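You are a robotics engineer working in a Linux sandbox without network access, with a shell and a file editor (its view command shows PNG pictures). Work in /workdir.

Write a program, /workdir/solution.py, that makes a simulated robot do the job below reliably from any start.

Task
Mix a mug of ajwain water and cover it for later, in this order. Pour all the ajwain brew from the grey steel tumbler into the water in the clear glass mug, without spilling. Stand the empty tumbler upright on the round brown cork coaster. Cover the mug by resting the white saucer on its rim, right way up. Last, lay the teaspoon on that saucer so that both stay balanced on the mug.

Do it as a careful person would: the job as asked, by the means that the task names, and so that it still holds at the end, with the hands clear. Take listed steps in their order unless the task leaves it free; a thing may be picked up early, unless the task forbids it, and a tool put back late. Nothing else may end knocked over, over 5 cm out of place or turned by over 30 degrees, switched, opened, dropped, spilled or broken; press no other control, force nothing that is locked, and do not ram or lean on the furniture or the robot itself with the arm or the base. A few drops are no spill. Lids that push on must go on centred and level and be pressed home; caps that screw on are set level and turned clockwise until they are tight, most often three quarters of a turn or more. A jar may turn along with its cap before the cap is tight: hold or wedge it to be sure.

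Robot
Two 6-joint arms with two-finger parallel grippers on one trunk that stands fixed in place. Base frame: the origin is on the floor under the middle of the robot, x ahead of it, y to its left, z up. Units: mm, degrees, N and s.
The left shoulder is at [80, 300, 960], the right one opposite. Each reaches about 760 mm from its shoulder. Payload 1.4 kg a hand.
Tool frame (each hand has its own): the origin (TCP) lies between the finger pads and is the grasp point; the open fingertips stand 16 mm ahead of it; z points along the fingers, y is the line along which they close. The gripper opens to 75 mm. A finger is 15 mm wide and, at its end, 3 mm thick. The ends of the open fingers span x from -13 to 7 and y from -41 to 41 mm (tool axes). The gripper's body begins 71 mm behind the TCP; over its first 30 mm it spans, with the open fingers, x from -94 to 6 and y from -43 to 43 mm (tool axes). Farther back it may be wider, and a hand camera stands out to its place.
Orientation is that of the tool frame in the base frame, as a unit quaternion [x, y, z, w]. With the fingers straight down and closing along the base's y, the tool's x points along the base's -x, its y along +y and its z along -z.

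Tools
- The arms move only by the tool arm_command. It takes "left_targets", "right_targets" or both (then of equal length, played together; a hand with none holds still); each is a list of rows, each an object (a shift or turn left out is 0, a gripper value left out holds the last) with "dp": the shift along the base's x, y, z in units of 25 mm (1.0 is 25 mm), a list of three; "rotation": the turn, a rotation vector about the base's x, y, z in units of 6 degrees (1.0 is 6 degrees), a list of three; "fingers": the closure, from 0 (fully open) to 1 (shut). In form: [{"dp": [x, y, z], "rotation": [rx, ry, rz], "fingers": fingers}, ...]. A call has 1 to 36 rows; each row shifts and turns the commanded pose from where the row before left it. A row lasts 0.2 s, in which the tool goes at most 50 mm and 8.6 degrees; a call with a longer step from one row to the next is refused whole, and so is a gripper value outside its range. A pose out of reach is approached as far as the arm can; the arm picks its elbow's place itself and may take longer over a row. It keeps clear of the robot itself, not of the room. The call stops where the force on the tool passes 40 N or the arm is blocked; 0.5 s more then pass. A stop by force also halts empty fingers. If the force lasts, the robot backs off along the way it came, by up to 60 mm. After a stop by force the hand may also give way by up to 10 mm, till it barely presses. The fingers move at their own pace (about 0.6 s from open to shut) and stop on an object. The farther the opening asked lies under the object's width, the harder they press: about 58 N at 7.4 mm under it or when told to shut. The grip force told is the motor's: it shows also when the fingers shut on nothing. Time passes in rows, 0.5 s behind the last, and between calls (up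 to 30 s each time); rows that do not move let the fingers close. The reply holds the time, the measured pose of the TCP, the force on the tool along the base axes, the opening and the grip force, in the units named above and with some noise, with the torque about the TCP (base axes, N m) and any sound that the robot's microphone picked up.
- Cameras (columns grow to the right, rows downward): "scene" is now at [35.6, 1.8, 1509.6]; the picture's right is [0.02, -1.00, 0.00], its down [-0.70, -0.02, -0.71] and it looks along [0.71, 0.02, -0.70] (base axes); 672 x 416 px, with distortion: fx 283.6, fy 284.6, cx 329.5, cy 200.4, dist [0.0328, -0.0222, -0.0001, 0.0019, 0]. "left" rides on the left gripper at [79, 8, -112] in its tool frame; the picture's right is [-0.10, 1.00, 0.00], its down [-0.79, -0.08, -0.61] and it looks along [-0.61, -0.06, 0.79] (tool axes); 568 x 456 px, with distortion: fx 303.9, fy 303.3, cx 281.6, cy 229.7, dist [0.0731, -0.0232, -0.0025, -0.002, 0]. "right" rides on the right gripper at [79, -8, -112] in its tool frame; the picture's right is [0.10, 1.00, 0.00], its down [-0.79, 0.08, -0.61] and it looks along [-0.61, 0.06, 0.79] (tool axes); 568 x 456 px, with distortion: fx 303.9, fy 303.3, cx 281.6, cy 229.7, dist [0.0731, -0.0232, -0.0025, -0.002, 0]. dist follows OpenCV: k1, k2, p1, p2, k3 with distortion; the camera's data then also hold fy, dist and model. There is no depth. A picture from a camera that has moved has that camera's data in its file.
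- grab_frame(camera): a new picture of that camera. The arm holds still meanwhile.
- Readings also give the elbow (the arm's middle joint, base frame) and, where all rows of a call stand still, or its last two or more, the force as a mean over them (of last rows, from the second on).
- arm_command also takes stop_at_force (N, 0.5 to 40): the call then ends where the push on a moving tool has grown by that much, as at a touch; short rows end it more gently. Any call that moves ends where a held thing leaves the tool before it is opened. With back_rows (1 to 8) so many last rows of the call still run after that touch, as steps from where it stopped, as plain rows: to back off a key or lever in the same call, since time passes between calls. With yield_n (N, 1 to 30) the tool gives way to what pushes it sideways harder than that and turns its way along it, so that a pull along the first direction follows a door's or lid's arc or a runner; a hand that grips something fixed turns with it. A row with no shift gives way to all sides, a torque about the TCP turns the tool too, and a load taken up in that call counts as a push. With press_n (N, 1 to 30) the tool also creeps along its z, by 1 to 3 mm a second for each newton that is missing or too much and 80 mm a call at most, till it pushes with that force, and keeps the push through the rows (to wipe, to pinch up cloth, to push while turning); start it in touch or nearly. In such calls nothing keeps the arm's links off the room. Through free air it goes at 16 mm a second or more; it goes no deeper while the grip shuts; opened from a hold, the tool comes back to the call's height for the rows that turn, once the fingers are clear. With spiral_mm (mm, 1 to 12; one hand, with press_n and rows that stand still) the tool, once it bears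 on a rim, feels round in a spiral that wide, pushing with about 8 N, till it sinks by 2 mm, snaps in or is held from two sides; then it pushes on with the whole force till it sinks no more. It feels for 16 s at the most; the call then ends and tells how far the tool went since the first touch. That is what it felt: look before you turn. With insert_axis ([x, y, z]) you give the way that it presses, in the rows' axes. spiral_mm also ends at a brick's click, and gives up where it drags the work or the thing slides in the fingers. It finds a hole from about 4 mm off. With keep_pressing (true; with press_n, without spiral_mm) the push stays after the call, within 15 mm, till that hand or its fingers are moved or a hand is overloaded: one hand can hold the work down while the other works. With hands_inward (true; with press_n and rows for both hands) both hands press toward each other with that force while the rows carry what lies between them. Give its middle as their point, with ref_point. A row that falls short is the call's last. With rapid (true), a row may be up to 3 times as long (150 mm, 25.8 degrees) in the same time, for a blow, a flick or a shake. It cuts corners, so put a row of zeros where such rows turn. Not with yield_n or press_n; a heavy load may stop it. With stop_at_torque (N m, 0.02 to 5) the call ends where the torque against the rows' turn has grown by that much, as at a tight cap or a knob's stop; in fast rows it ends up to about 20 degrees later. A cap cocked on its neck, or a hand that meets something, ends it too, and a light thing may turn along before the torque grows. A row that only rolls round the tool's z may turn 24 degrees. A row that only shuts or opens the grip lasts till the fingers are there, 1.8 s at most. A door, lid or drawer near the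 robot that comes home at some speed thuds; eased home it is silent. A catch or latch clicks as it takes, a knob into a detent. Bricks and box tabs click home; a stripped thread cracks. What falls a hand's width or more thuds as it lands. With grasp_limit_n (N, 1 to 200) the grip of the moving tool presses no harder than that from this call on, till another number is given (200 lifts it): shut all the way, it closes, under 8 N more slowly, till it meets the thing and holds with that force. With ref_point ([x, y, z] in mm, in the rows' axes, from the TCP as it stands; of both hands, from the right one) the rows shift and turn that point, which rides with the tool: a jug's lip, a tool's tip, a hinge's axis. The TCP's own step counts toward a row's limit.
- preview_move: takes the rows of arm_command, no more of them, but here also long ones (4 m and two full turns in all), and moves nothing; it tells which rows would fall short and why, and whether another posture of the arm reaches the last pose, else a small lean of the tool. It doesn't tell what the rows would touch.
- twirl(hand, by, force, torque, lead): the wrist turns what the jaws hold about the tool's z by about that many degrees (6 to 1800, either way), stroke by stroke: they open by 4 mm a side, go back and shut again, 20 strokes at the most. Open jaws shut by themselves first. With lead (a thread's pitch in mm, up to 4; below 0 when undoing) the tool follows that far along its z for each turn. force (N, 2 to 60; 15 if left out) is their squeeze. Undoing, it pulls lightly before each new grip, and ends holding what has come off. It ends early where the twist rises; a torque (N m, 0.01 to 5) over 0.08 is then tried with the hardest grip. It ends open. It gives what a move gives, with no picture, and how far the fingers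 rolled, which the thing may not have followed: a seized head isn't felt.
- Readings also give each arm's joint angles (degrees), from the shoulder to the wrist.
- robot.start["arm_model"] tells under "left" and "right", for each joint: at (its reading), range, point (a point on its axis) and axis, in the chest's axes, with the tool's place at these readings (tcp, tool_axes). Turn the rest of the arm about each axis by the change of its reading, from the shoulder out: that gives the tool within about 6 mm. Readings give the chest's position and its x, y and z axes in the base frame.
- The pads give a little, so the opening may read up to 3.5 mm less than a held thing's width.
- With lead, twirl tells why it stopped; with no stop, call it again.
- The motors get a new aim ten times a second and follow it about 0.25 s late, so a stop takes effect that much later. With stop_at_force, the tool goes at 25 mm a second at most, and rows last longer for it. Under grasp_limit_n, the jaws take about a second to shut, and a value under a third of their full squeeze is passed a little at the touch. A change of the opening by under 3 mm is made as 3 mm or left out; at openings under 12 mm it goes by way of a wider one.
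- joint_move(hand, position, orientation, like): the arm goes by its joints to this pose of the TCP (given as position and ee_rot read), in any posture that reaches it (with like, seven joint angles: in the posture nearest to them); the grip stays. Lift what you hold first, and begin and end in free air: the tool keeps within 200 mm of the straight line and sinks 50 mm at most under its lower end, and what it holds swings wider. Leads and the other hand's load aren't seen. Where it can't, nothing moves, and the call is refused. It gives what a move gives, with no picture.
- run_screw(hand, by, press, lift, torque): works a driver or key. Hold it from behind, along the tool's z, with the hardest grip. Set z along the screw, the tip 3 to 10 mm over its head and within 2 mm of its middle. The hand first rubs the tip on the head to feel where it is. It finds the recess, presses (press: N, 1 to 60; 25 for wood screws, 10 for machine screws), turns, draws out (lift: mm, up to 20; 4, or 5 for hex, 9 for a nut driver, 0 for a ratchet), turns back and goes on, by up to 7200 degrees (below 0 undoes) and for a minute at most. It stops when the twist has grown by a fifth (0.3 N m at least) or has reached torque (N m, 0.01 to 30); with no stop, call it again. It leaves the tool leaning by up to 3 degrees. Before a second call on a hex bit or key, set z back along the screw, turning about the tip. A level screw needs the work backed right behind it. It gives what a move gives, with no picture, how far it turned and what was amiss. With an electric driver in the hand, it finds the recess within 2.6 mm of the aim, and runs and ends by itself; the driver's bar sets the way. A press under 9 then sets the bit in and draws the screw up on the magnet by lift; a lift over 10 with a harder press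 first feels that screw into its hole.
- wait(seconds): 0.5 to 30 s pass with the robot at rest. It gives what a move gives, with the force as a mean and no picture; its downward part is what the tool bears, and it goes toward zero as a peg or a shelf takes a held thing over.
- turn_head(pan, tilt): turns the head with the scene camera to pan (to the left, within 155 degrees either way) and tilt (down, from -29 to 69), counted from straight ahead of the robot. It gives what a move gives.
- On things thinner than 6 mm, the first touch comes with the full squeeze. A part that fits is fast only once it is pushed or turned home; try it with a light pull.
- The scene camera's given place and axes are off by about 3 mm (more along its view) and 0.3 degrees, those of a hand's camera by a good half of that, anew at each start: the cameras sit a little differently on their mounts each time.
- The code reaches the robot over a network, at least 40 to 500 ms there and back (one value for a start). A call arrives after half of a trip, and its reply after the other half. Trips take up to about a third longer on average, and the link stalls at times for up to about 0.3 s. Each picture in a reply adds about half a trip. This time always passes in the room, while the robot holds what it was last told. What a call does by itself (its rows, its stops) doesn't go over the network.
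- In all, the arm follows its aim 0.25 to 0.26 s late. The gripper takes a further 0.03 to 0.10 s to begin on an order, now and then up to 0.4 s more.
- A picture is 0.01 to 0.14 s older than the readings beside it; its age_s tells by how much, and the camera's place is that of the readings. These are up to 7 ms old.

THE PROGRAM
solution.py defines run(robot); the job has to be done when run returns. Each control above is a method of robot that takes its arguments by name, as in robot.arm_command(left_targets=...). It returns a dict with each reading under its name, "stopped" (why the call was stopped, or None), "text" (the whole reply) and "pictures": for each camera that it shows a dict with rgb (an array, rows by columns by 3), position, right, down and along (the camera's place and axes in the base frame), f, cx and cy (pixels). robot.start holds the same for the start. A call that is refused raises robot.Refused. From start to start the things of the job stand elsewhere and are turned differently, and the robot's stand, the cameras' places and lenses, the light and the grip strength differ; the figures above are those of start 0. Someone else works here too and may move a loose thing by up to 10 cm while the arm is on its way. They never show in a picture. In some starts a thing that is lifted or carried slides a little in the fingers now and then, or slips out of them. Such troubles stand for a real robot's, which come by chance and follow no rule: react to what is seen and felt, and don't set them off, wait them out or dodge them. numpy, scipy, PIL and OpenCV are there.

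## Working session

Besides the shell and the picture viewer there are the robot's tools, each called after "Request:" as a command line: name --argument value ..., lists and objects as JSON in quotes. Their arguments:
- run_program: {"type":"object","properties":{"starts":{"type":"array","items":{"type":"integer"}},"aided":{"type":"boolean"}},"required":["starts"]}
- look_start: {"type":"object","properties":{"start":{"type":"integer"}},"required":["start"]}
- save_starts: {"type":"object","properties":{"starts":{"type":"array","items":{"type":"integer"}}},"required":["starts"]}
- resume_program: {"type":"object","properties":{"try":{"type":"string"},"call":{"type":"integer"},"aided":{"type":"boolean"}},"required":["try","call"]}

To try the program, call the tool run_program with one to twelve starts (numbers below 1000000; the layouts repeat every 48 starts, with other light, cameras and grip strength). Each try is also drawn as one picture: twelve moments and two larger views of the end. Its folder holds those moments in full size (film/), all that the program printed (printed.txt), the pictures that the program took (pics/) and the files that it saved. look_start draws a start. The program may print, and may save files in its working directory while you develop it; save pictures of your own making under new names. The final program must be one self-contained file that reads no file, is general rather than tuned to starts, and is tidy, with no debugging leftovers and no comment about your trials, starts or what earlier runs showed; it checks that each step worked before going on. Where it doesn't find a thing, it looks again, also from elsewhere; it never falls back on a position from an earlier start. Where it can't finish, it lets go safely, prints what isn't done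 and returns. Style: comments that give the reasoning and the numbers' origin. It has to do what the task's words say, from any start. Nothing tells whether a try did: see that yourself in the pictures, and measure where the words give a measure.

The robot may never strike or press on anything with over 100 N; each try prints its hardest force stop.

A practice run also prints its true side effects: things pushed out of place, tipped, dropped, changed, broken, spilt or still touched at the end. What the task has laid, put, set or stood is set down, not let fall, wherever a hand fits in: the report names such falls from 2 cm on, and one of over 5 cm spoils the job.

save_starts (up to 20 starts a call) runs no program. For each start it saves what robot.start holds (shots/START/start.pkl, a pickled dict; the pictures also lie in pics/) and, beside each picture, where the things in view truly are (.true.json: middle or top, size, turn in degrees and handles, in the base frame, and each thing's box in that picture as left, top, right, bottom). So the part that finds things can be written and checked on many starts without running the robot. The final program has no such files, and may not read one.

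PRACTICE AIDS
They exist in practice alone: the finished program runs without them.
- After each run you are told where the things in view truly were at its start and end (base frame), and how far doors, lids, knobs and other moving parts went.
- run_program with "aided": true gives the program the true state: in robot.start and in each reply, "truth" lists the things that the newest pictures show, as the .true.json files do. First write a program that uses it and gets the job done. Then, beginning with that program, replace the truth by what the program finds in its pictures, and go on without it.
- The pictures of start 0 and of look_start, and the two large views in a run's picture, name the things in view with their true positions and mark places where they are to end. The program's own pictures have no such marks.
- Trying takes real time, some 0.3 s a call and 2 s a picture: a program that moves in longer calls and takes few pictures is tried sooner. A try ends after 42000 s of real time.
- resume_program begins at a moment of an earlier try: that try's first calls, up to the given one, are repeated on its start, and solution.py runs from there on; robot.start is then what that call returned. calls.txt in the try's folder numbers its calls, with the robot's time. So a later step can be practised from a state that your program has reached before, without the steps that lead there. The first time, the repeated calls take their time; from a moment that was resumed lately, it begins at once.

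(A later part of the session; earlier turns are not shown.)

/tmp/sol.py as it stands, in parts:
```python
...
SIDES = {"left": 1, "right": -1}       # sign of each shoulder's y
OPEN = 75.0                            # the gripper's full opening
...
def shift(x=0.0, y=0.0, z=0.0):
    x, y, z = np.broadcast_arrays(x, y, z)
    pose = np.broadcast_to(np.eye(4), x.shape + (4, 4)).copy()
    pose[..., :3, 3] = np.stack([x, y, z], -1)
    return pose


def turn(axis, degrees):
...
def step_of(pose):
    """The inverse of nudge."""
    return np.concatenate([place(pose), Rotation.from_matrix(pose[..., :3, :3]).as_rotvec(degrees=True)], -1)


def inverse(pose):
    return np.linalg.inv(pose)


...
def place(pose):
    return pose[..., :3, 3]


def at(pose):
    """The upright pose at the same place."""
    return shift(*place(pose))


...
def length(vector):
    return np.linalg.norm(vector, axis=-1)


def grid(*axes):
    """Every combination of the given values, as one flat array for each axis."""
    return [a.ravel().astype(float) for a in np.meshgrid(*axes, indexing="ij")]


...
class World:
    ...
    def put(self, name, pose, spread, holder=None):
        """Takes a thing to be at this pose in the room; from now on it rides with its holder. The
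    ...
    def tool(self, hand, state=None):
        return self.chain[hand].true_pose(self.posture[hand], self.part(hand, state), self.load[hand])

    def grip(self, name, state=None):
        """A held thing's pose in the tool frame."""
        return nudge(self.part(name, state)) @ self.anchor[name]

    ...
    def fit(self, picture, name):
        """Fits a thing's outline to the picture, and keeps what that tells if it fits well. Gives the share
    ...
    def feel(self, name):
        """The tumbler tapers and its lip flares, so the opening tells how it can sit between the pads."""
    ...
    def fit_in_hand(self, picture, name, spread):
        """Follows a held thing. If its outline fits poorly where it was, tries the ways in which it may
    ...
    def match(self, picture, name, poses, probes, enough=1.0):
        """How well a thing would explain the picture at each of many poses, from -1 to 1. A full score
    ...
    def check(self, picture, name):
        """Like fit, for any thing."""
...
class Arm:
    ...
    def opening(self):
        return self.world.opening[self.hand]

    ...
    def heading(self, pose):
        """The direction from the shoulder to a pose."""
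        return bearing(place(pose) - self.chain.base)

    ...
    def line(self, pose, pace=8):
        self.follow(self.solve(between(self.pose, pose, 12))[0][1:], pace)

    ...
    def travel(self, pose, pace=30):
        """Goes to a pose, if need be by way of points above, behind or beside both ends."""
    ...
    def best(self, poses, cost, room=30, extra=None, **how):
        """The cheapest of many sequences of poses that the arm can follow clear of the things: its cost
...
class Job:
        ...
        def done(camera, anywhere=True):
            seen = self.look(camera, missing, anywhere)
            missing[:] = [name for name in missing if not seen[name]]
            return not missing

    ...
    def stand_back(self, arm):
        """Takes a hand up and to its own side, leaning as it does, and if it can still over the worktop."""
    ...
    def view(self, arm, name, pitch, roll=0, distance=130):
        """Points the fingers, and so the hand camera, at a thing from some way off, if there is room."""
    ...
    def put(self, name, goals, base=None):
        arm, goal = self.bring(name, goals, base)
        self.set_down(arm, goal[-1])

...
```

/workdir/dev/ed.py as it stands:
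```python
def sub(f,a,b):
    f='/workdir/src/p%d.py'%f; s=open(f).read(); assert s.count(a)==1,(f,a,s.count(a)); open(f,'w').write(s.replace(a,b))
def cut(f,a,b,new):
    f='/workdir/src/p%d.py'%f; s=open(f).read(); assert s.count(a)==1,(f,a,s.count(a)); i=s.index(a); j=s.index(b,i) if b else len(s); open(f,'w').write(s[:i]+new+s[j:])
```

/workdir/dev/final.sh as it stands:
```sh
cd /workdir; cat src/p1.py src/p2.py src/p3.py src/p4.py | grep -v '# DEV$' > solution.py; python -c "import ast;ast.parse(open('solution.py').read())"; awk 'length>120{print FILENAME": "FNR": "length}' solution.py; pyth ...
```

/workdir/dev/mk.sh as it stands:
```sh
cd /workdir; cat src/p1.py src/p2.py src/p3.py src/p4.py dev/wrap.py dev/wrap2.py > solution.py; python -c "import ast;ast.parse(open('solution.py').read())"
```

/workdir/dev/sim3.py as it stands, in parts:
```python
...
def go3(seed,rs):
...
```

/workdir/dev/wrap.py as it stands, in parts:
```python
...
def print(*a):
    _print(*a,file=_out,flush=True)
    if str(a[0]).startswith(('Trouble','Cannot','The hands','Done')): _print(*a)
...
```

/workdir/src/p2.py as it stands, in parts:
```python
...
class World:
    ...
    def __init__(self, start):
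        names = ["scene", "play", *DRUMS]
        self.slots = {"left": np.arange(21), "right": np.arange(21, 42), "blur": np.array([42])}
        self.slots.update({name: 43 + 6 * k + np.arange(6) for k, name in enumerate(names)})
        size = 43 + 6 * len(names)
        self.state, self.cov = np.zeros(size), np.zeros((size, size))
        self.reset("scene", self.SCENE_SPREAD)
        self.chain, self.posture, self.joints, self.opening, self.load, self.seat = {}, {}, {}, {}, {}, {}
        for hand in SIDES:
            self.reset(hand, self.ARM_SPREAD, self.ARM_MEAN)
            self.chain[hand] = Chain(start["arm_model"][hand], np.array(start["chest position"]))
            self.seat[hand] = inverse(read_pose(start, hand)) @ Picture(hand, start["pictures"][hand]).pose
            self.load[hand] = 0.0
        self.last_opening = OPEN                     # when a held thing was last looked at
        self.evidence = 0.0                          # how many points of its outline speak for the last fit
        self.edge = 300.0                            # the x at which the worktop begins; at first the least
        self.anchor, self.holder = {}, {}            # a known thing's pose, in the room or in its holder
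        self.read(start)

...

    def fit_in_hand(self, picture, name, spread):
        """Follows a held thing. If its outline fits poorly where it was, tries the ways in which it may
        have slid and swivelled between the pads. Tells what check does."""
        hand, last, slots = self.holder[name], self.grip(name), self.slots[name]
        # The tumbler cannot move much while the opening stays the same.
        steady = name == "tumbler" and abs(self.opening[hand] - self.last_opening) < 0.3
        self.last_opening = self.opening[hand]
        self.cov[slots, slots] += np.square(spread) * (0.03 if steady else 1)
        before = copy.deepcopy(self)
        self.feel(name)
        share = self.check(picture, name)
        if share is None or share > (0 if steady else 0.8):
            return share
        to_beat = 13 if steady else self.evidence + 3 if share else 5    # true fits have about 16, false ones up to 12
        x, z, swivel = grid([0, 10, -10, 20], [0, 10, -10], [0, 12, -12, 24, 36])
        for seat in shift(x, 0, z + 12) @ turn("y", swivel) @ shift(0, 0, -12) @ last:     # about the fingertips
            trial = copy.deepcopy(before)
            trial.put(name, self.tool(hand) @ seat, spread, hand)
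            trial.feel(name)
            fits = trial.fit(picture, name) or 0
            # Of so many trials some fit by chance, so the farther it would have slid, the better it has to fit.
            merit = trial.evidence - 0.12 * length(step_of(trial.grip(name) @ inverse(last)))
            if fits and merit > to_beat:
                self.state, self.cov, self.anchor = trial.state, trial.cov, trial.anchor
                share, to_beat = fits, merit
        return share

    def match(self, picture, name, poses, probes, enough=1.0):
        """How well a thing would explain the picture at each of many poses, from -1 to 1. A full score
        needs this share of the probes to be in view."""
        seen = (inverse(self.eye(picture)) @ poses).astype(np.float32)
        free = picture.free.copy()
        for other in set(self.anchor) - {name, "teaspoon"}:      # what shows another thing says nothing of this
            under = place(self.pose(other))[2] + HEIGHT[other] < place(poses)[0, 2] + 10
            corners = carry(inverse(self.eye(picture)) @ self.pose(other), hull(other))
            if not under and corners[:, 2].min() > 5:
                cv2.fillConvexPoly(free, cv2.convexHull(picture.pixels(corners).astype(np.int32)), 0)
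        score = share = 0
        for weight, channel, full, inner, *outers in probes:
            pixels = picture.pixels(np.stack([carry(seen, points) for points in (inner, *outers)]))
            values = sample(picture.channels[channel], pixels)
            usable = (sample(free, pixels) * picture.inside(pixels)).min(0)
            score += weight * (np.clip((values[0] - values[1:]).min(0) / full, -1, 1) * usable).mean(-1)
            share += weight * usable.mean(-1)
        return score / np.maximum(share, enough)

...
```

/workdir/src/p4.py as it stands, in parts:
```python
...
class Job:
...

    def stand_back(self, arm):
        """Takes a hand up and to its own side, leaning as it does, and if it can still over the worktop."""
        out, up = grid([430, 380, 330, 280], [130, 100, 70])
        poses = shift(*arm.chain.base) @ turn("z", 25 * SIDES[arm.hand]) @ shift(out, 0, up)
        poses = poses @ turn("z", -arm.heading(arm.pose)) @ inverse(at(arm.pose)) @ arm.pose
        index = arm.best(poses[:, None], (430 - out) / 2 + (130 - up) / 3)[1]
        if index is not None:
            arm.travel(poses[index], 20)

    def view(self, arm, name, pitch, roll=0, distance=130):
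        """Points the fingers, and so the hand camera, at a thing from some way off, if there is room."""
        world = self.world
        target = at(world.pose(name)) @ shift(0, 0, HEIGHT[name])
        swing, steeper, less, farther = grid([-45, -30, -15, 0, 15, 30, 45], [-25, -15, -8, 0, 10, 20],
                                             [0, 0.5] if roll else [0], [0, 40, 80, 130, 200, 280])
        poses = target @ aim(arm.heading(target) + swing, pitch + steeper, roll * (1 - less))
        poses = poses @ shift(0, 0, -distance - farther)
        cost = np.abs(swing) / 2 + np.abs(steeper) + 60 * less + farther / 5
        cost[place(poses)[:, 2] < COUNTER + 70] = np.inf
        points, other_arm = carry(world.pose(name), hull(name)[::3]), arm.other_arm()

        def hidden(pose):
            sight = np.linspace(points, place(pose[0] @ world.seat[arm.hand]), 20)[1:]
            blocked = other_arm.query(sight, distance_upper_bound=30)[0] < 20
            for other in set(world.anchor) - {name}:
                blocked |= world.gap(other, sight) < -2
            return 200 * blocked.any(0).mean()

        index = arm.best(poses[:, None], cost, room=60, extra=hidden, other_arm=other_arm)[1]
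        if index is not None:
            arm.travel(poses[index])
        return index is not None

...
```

```bash
cd /workdir/dev; python - <<'E'
from ed import *
cut(2,'''    def fit_in_hand(''','''    def match(''','''    def fit_in_hand(self, picture, name, spread):
        """Follows a held thing. If its outline fits poorly where it was, tries the ways in which it may
        have slid and swivelled between the pads. Tells what check does."""
        hand, last, slots = self.holder[name], self.grip(name), self.slots[name]
        # The tumbler cannot move much while the opening stays the same, but for the pads' creep.
        steady = name == "tumbler" and -0.55 < self.opening[hand] - self.last_opening < 0.15
        self.cov[slots, slots] += np.square(spread) * (0.03 if steady else 1)
        before = copy.deepcopy(self)
        self.feel(name)
        share = self.check(picture, name)
        if share is not None and share <= (0 if steady else 0.8):
            to_beat = 16 if steady else self.evidence + 3 if share else 6    # true fits have about 16, false ones 7
            x, z, swivel = grid([0, 10, -10, 20], [0, 10, -10], [0, 12, -12, 24, 36])
            for seat in shift(x, 0, z + 12) @ turn("y", swivel) @ shift(0, 0, -12) @ last:     # about the fingertips
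                trial = copy.deepcopy(before)
                trial.put(name, self.tool(hand) @ seat, spread, hand)
                trial.feel(name)
                fits = trial.fit(picture, name)
                # Of so many trials some fit by chance, so the farther it would have slid, the better it has to fit.
                merit = trial.evidence - 0.12 * length(step_of(trial.grip(name) @ inverse(last)))
                if fits and merit > to_beat:
                    self.state, self.cov, self.anchor = trial.state, trial.cov, trial.anchor
                    share, to_beat = fits, merit
        self.last_opening = np.nan if share == 0 else self.opening[hand]
        return share

''')
sub(2,"        self.last_opening = OPEN                     # when a held thing was last looked at","        self.last_opening = np.nan                   # when a held thing was last looked at, if it was seen")
cut(4,'''    def stand_back(''','''    def view(''','''    def stand_back(self, arm):
        """Takes a hand up and to its own side, leaning as it does, and if it can still over the worktop.
        A thing that is not where it was may be right beside the hand, so that first rises clear of it."""
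        back, up = grid([15, 40, 70, 100], [100, 75, 50, 25])
        poses = shift(0, 0, up) @ arm.pose @ shift(0, 0, -back)
        index = arm.best(poses[:, None], back / 2 - up, room=10)[1]
        if index is not None:
            arm.line(poses[index], 12)
        out, up = grid([430, 380, 330, 280], [130, 100, 70])
        poses = shift(*arm.chain.base) @ turn("z", 25 * SIDES[arm.hand]) @ shift(out, 0, up)
        poses = poses @ turn("z", -arm.heading(arm.pose)) @ inverse(at(arm.pose)) @ arm.pose
        index = arm.best(poses[:, None], (430 - out) / 2 + (130 - up) / 3)[1]
        if index is not None:
            arm.travel(poses[index], 20)

''')
E
export OMP_NUM_THREADS=1; python c84.py 048 049_start27 > /tmp/a.txt & python c84.py 049_start28 050 051 > /tmp/b.txt; wait; cat /tmp/a.txt /tmp/b.txt | grep -E "start|was|LOST" | grep -oE "_start[0-9]+|#[0-9]* [^|]*(LOST|was)[^|]*\||#[0-9]+ LOST[^|]*" | tr '\n' ' ' | cut -c1-1500; cat sim3.py | head -40
```

```text
_start263 #142 LOST* d8 h29 p29 (was d18 h34 p13) | #145 80* d6 h28 p31 (was d18 h34 p13) | _start266 _start267 _start268 _start269 _start270 _start271 _start272 _start273 #67 72* d-4 h41 p7 (was d-1 h37 p15) | #70 LOST* d-5 h41 p7 (was d-1 h37 p15) | #112 68 d6 h31 p24 (was d11 h28 p29) | _start303 _start274 _start275 #80 LOST* d10 h32 p28 | _start276 _start277 #58 LOST* d9 h31 p27 | #74 79 d11 h30 p26 (was d6 h30 p25) | _start278 _start279 _start281 _start282 _start283 #50 LOST* d8 h30 p28 | #54 LOST* d7 h31 p29 | #62 68* d4 h31 p24 (was d11 h29 p29) | #65 78 d4 h31 p24 (was d11 h29 p28) | _start284 _start285 #61 LOST* d7 h32 p30 | _start286 _start279 _start287 _start288 _start289 _start290 _start291 _start292 #65 LOST* d7 h32 p27 | _start293 _start294 _start295 #43 79* d21 h50 p2 (was d31 h38 p25) | #45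 87 d21 h50 p2 (was d31 h38 p25) | #59 81* d13 h71 p-25 (was d31 h38 p25) | #66 71 d13 h71 p-24 (was d31 h38 p25) | #68 70 d13 h71 p-24 (was d31 h38 p25) | #70 75 d13 h70 p-23 (was d30 h38 p25) | #72 81 d12 h70 p-23 (was d31 h38 p25) | #78 79 d12 h70 p-23 (was d31 h38 p25) | #89 81 d12 h70 p-23 (was d32 h38 p25) | #96 76 d13 h71 p-24 (was d32 h38 p25) | #98 74 d13 h71 p-24 (was d32 h38 p25) | #100 76 d13 h71 p-24 (was d32 h38 p25) | #102 85 d12 h71 p-23 (was d32 h38 p25) | #108 81 d12 h70 p-23 (was d32 h38 p25) | #111 85 d12 h70 p-23 (was d32 h38 p25) | #125 77 d12 h70 p-26 (was d32 h38 p25) | #149 79 d12 h70 p-26 (was d32 h38 p25) | #165 75 d12 h70 p-27 (was d32 h38 p25) | 
"""offline, with random slides, slips, moves and stops"""
import sim; from sim import *
lib.ATTEMPTS=7
RAD={'mug':62,'saucer':78,'tumbler':38,'coaster':50,'teaspoon':14}
def free(w,n,P):
    pts=carry(P,[[x,0,0] for x in range(-72,73,12)]) if n=='teaspoon' else place(P)[None]
    if pts[:,0].min()<w.edge+RAD[n]*.6 or pts[:,0].max()>830: return False
    for o in DRUMS:
        if o==n or w.holder[o]: continue
        q=carry(w.pose(o),[[x,0,0] for x in range(-72,73,12)]) if o=='teaspoon' else place(w.pose(o))[None]
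        if length(pts[:,None,:2]-q[:,:2]).min()<RAD[n]+RAD[o]+5: return False
    return True
def go3(seed,rs):
    rng=np.random.default_rng([seed,rs]); d,T=shot(seed); f=Fake(d); out=[]; left={'slide':rng.integers(1,3),'slip':rng.random()<.5,'move':rng.random()<.8,'stop':rng.random()<.3}
    mover=rng.choice(list(DRUMS))
    def look(self,camera,sought=(),anywhere=False):
        w=self.world; f.job=self
        for name in sought:
            if name not in w.anchor: w.stand(name,T[name])
        if left['move'] and f.want and list(sought)==[mover] and camera=='scene' and not w.holder[mover] and place(w.pose(mover))[2]<COUNTER+2 and not (mover=='coaster' and length(w.offset('tumbler','coaster'))<50 and not w.holder['tumbler']) and not (mover=='mug' and self.covered()):
            left['move']=0
            for _ in range(100):
                a=rng.uniform(-np.pi,np.pi); v=rng.uniform(30,100)*np.array([np.cos(a),np.sin(a)]); P=shift(*v)@w.pose(mover)@turn('z',rng.uniform(-15,15))
                if free(w,mover,P) and min(length((place(P)-a.chain.base)[:2]) for a in self.arms.values())<(600 if mover=='teaspoon' else 700): w.stand(mover,P); out.append('MOVE-%s%s'%(mover[:3],place(P)[:2].round())); break
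        return {n:True for n in DRUMS}
    def cg(self,arm):
        w=self.world; n=arm.held
        if n!='teaspoon' and left['slide'] and rng.random()<.35 and lean(w.pose(n))<30:
            left['slide']-=1
            if n=='tumbler': x,z,sw=rng.uniform(-5,18),rng.uniform(-13,6),rng.uniform(-15,32); S=shift(x,0,z)@turn('y',sw)
            else: x,z,sw=rng.uniform(-8,8),rng.uniform(0,8),rng.uniform(-20,20); S=shift(x,0,z)@turn('y',sw)
            w.anchor[n]=S@w.anchor[n]; out.append('SLIDE-%s(%.0f %.0f %.0f)'%(n[:3],x,z,sw))
        return 1
    ac=Fake.arm_command
    def cmd(left_targets=None,right_targets=None,**k):
        h='left' if left_targets else 'right'; rows=left_targets or right_targets
        for r in rows: assert 0<=r.get('fingers',0)<=1
        stop=None; w=f.job and f.job.world; n=f.job and f.job.arms[h].held
        if f.want and 'fingers' not in rows[0] and left['stop'] and rng.random()<.03: left['stop']=0; stop='force'; rows=rows[:len(rows)//2+1]; out.append('STOP')
        r=ac(f,**{h+'_targets':rows}); r['stopped']=stop
```

```bash
cd /workdir/dev; sed -n 40,80p sim3.py; cat sim.py | head -70
```

```text
        r=ac(f,**{h+'_targets':rows}); r['stopped']=stop
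        if n and n!='tumbler' and left['slip'] and rng.random()<.2 and 'fingers' not in rows[0]:
            P=f.cmd[h]@w.grip(n); P=shift(*place(P)[:2],COUNTER)@turn('z',bearing(P[:3,0]))
            if free(w,n,P): left['slip']=0; f.w[h]=r[h+'_grip_width']=0; r['stopped']='left the tool'; out.append('SLIP-%s%s'%(n[:3],place(P)[:2].round()))
        for k in SIDES: r[k+'_grip_width']+=.1
        return r
    f.arm_command=cmd
    door=[t['centre'][0] for t in json.load(open(f'/workdir/shots/{seed}/pics/000_scene.true.json'))['things'] if 'counter cupboard' in t['name']]
    World.find_edge=lambda w,p: setattr(w,'edge',door[0]-41 if door else 383 if seed==7 else 333)
    Job.look=look; Job.check_grip=cg; Job.picture=lambda *a:None; World.water_colour=lambda *a:np.full(2,np.nan); World.dark_share=lambda w,p:float(place(w.pose('teaspoon'))[2]>950)
    def pick(self,arm,name,grip):
        f.job=self; f.want=name; g=np.argmin([abs(g-grip).sum() for g,_ in grips(name)]); out.append('%s:%s%d'%(name[:3],arm.hand[0].upper(),g)); return sim._pick(self,arm,name,grip)
    Job.pick=pick
    def rk(self):
        f.want='teaspoon'; sim._rake(self); out.append('RAKE')
    Job.rake=rk
    lib.print=lambda *a: a[0]=='fetch' or out.append(' '.join(map(str,a)).replace('Trouble: ','!')[:60])
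    t=time.time()
    try: run(f)
    except Exception as e: out.append('CRASH '+repr(e)+' @'+'>'.join(fr.name for fr in traceback.extract_tb(e.__traceback__)[2:]))
    out=[k+('x%d'%n if (n:=len(list(g)))>1 else '') for k,g in itertools.groupby(out)]
    w=f.job.world; print('OK ' if out[-1]=='Done.' else 'BAD',seed,rs,'%.0fs'%(time.time()-t),' '.join(out)[:900],'off %.0f'%length(w.offset('tumbler','coaster')),flush=True)
if __name__=='__main__':
    for s in eval(sys.argv[2]): go3(s,int(sys.argv[1]))
"""offline: perfect arms, no pictures; exercises the planning on the saved layouts"""
import lib; from lib import *
import traceback
class Fake:
    class Refused(Exception): pass
    def __init__(s,start): s.start=start; s.cmd={h:read_pose(start,h) for h in SIDES}; s.w={h:75. for h in SIDES}; s.rows=0; s.calls=0; s.want=None; s.handle=None; s.near=(99,None); s.job=None; s.minx={}
    def rep(s):
        r={'stopped':None}
        for h in SIDES: r[h+'_position']=place(s.cmd[h]); r[h+'_ee_rot']=Rotation.from_matrix(s.cmd[h][:3,:3]).as_quat(); r[h+'_grip_width']=s.w[h]; r[h+'_joint angles']=0
        return r
    def arm_command(s,left_targets=None,right_targets=None,**k):
        h='left' if left_targets else 'right'; rows=left_targets or right_targets; assert len(rows)<=36,len(rows); s.calls+=1; s.rows+=len(rows)
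        for row in rows:
            dp=25*np.array(row.get('dp',[0,0,0])); ro=6*np.array(row.get('rotation',[0,0,0])); assert length(dp)<50 and length(ro)<8.6,(dp,ro)
            p=place(s.cmd[h])+dp; s.cmd[h]=nudge(np.r_[0,0,0,ro])@s.cmd[h]; s.cmd[h][:3,3]=p
            if s.handle is not None and length((place(s.cmd[h])-s.handle[0])[:2])<260:
                pts=carry(s.cmd[h],(mesh(6,4,6)@blocks(s.w[h],SIDES[h])).reshape(-1,3)); g=length(pts[:,None]-s.handle).min()-5
                if g<s.near[0]: s.near=(g,s.want)
            if s.job is not None and s.job.arms[h].held:
                n=s.job.arms[h].held; x=place(s.cmd[h]@s.job.world.grip(n))[0]; s.minx[n]=min(s.minx.get(n,999),x)
            if 'fingers' in row: s.w[h]=75*(1-row['fingers']) or {'tumbler':64.5,'saucer':3,'teaspoon':6}[s.want]
        return s.rep()
    def wait(s,**k): return s.rep()
    def joint_move(s,**k): return s.rep()
    def turn_head(s,**k): return s.rep()
lib.ATTEMPTS=1
Arm.STICTION=Arm.STICTION*0; Arm.SOFTNESS=Arm.SOFTNESS*0
_bring=Job.bring; _sd=Job.set_down; _pick=Job.pick; _hover=Job.hover
_rake=Job.rake
def go(seed,move=None):
    d,T=shot(seed); f=Fake(d); out=[]
    if move: move(T)
    m=[t for t in json.load(open(f'/workdir/shots/{seed}/pics/000_scene.true.json'))['things'] if t['name']=='glass mug'][0]
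    f.handle=carry(T['mug']@turn('z',m['yaw']),[[r,0,z] for r,z in ((45,75),(55,75),(62,68),(64,58),(64,48),(62,38),(55,30),(45,26))])
    def look(self,camera,sought=(),anywhere=False):
        for name in sought:
            if name not in self.world.anchor: self.world.stand(name,T[name])
        return {n:True for n in DRUMS}
    door=[t['centre'][0] for t in json.load(open(f'/workdir/shots/{seed}/pics/000_scene.true.json'))['things'] if 'counter cupboard' in t['name']]
    World.find_edge=lambda w,p: setattr(w,'edge',door[0]-41 if door else 383 if seed==7 else 333)
    Job.look=look; Job.check_grip=lambda *a:None; Job.picture=lambda *a:None; World.water_colour=lambda *a:np.full(2,np.nan); World.dark_share=lambda *a:1
    def pick(self,arm,name,grip):
        f.job=self; f.want=name; g=np.argmin([abs(g-grip).sum() for g,_ in grips(name)]); out.append('%s:%s%d'%(name[:3],arm.hand[0].upper(),g)); return _pick(self,arm,name,grip)
    Job.pick=pick
    def rk(self):
        f.want='teaspoon'; _rake(self); out.append('RAKE>%s'%place(self.world.pose('teaspoon'))[:2].round())
    Job.rake=rk
    lib.print=lambda *a: out.append('%.0f%s'%(a[2],'r' if a[4] else '')) if a[0]=='fetch' else a[0]=='tint' or out.append(' '.join(map(str,a)))
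    def sd(self,arm,pose):
        n=arm.held; b={'tumbler':'coaster','saucer':'mug','teaspoon':'saucer'}[n]; q,sl=arm.solve(self.tool_for(arm,pose)); off=length((place(pose)-place(self.world.pose(b)))[:2])
        if n!='saucer': out.append('[off %.0f lean %.0f sl %.0f gap %.0f]'%(off,lean(pose),sl,arm.gaps(q[None],opening=JAWS[n],skip=[b,'mug'][:1+(n=='teaspoon')])[0,2:].min()))
        return _sd(self,arm,pose)
    def br(self,name,goals,*a,**k):
        arm,goal=_bring(self,name,goals,*a,**k)
        if lean(goal[-1])>90:
            lips=self.world.grip(name)@turn('z',bearing(-goal[-1][2,:2]))@shift(37,0,93); beyond=(place(lips)-[-6,0,16])@[-.82,0,.57]
            out.append('<spin %.0f wet %.0f el %.0f>'%(abs(bearing(-goal[-1][2,:2])),beyond,arm.solve(self.tool_for(arm,goal))[0][:,2].min()))
        return arm,goal
    Job.bring=br
    Job.set_down=sd; World.dark_share=lambda w,p:float(place(w.pose('teaspoon'))[2]>950)
    t=time.time()
    try: run(f)
    except Exception as e: out.append('FAIL '+repr(e)+' @'+'>'.join(fr.name for fr in traceback.extract_tb(e.__traceback__)[2:]))
    print(seed,'%.0fs'%(time.time()-t),f.rows//5,' '.join(out),'HANDLE %.0f %s'%f.near if f.near[0]<15 else '','x',' '.join('%.0f(%+.0f)'%(v,v-place(T[n])[0]) for n,v in f.minx.items()),flush=True)
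if __name__=='__main__':
    for s in eval(sys.argv[1]): go(s)
```

```bash
cd /workdir/dev; cat > sim4.py <<'E'
"""offline: every in_place is first failed once, to exercise stand_back"""
from sim3 import *
import sim3
_ip=Job.in_place; done=set(); rises=[]
def ip(self,name,arm):
    key=(id(self),name,arm.held,bool(place(arm.pose)[2]<1040))
    if key not in done:
        done.add(key); z=place(arm.pose); ln=arm.line; got=[]
        arm.line=lambda p,pace=8: (ln(p,pace),got.append((place(p)-z).round().astype(int)[[0,2]].tolist()))
        try: self.stand_back(arm)
        finally: del arm.line
        rises.append('%s%s%s'%(name[:3],'H' if arm.held else '',got)); return False
    return _ip(self,name,arm)
Job.in_place=ip
for s in eval(sys.argv[2]): go3(s,int(sys.argv[1])); print('     ',*rises); rises.clear()
E
export OMP_NUM_THREADS=1; timeout 560 python sim4.py 11 "[0,5,19,24,30,47]" > /tmp/s1.txt 2>&1 & timeout 560 python sim4.py 12 "[2,7,22,25,34,40]" > /tmp/s2.txt 2>&1; wait; cut -c1-420 /tmp/s1.txt /tmp/s2.txt
```

```text
OK  0 11 54s tum:R0 STOP !the right arm was stopped (force). MOVE-tum[537.  50.] tum:R0x2 SLIDE-tum(5 6 8) tum:L0 sau:R0x2 tea:R15x2 Done. off 0
      tum[[-11, 107]] mugH[[-12, 107]] coaH[[-13, 107]] sau[[-11, 111]] mugH[[-12, 107]] tea[[-7, 113]] sauH[[-31, 48]]
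OK  5 11 25s tum:L0x3 sau:R0x2 SLIDE-sau(7 3 13) SLIP-sau[ 546. -237.] !the saucer slipped out of the fingers. sau:R0 tea:R15x2 Done. off 0
      tum[[-11, 111]] tum[[-13, 107]] mugH[[-12, 107]] coaH[[-13, 107]] sau[[-10, 111]] mugH[[-11, 107]] tea[[-7, 113]] sauH[[-27, 98]]
OK  19 11 61s tum:L0x3 SLIDE-tum(16 -10 24) sau:R1x2 SLIP-sau[ 684. -206.] !the saucer slipped out of the fingers. sau:R1 tea:R6x2 Done. off 0
      tum[[-11, 111]] tum[[-13, 107]] mugH[[-15, 101]] coaH[[-14, 104]] sau[[-10, 111]] mugH[[-12, 107]] tea[[-6, 88]] sauH[[-81, 120]]
OK  24 11 121s tum:L0x3 tum:R4 SLIDE-tum(-4 -4 -1) SLIDE-tum(10 -4 20) tum:R4 tum:L1 sau:R1x2 tea:R0x2 Done. off 12
      tum[[-11, 36]] tum[[-13, 107]] mugH[[-11, 103]] coaH[[-14, 104]] sau[[-10, 111]] mugH[[-12, 107]] tea[[-7, 37]] sauH[[-82, 120]]
OK  30 11 274s tum:L0x3 STOP !the left arm was stopped (force). tum:L0 tum:L3 SLIDE-tum(14 -5 -2) MOVE-coa[729. 145.] sau:R0x2 tea:R21x2 Done. off 0
OK  2 12 22s tum:L0x3 SLIDE-tum(11 -4 1) sau:R0x2 SLIDE-sau(6 8 5) SLIP-sau[ 586. -230.] !the saucer slipped out of the fingers. sau:R0 MOVE-tea[ 377. -224.] tea:L6x2 Done. off 0
      tum[[-9, 111]] tum[[-12, 107]] mugH[[-12, 107]] coaH[[-13, 107]] sau[[-11, 111]] mugH[[-11, 107]] tea[[-5, 37]] sauH[[-27, 52]]
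OK  7 12 71s tum:R0x3 SLIDE-tum(-4 -11 23) tum:L0 SLIDE-tum(-4 -3 20) MOVE-sau[ 656. -398.] sau:R0x2 tea:R6x2 Done. off 0
      tum[[-9, 86]] tum[[-11, 107]] mugH[[-13, 107]] coaH[[-13, 105]] sau[[-10, 111]] mugH[[-13, 107]] tea[[-7, 88]] sauH[[-30, 50]]
OK  22 12 78s tum:R4x3 SLIDE-tum(-4 -4 27) tum:R4 SLIDE-tum(16 -6 -13) tum:R4 MOVE-coa[597. 167.] tea:L0x2 SLIP-tea[ 555. -113.] !the teaspoon slipped out of the fingers. tea:L0 sau:R1x2 tea:R0 Done. off 4
      tum[[-8, 61]] tum[[-14, 103]] mugH[[-14, 103]] coaH[[-11, 106]] tea[[-8, 61]] sau[[-11, 111]] mugH[[-13, 107]] sauH[[-84, 120]]
OK  25 12 87s tum:R0x2 MOVE-tum[465.   6.] tum:R0x2 SLIDE-tum(4 6 14) tum:R2 sau:R0x2 tea:R6x2 SLIP-tea[ 422. -203.] !the teaspoon slipped out of the fingers. tea:R6 Done. off 14
      tum[[-9, 111]] tum[[-11, 107]] mugH[[-14, 104]] coaH[[-13, 103]] sau[[-11, 61]] mugH[[-13, 107]] tea[[-7, 113]] sauH[[-11, 85]]
OK  34 12 68s tum:L0x3 SLIDE-tum(15 3 17) MOVE-mug[508.  52.] sau:R0x2 SLIP-sau[ 646. -187.] !the saucer slipped out of the fingers. sau:R0 tea:R16x2 Done. off 3
      tum[[-10, 111]] tum[[-13, 107]] mugH[[-13, 103]] coaH[[-13, 103]] sau[[-10, 111]] mugH[[-10, 107]] tea[[-7, 113]] sauH[]
BAD 40 12 112s tum:L0x3 SLIDE-tum(4 4 29) STOP !the left arm was stopped (force). SLIDE-tum(14 -8 30) !neither arm can take the tumbler to its place.x6 Cannot go on: 7 attempts have failed. Not done or not confir The hands are not clear: no free spot for the tumbler, which off 390
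      tum[[-10, 111]] tum[[-13, 107]] mugH[[-12, 107]]
```

```bash
cd /workdir; cp -r src src_v17; sh dev/final.sh; sh dev/mk.sh; grep -n "^_FAULT" solution.py; df -h /workdir | tail -1; du -sh runs
```

```text
1762 solution.py
1876:_FAULT=None
/dev/vda        252G  4.9G   77G   6% /
3.1G	runs
```

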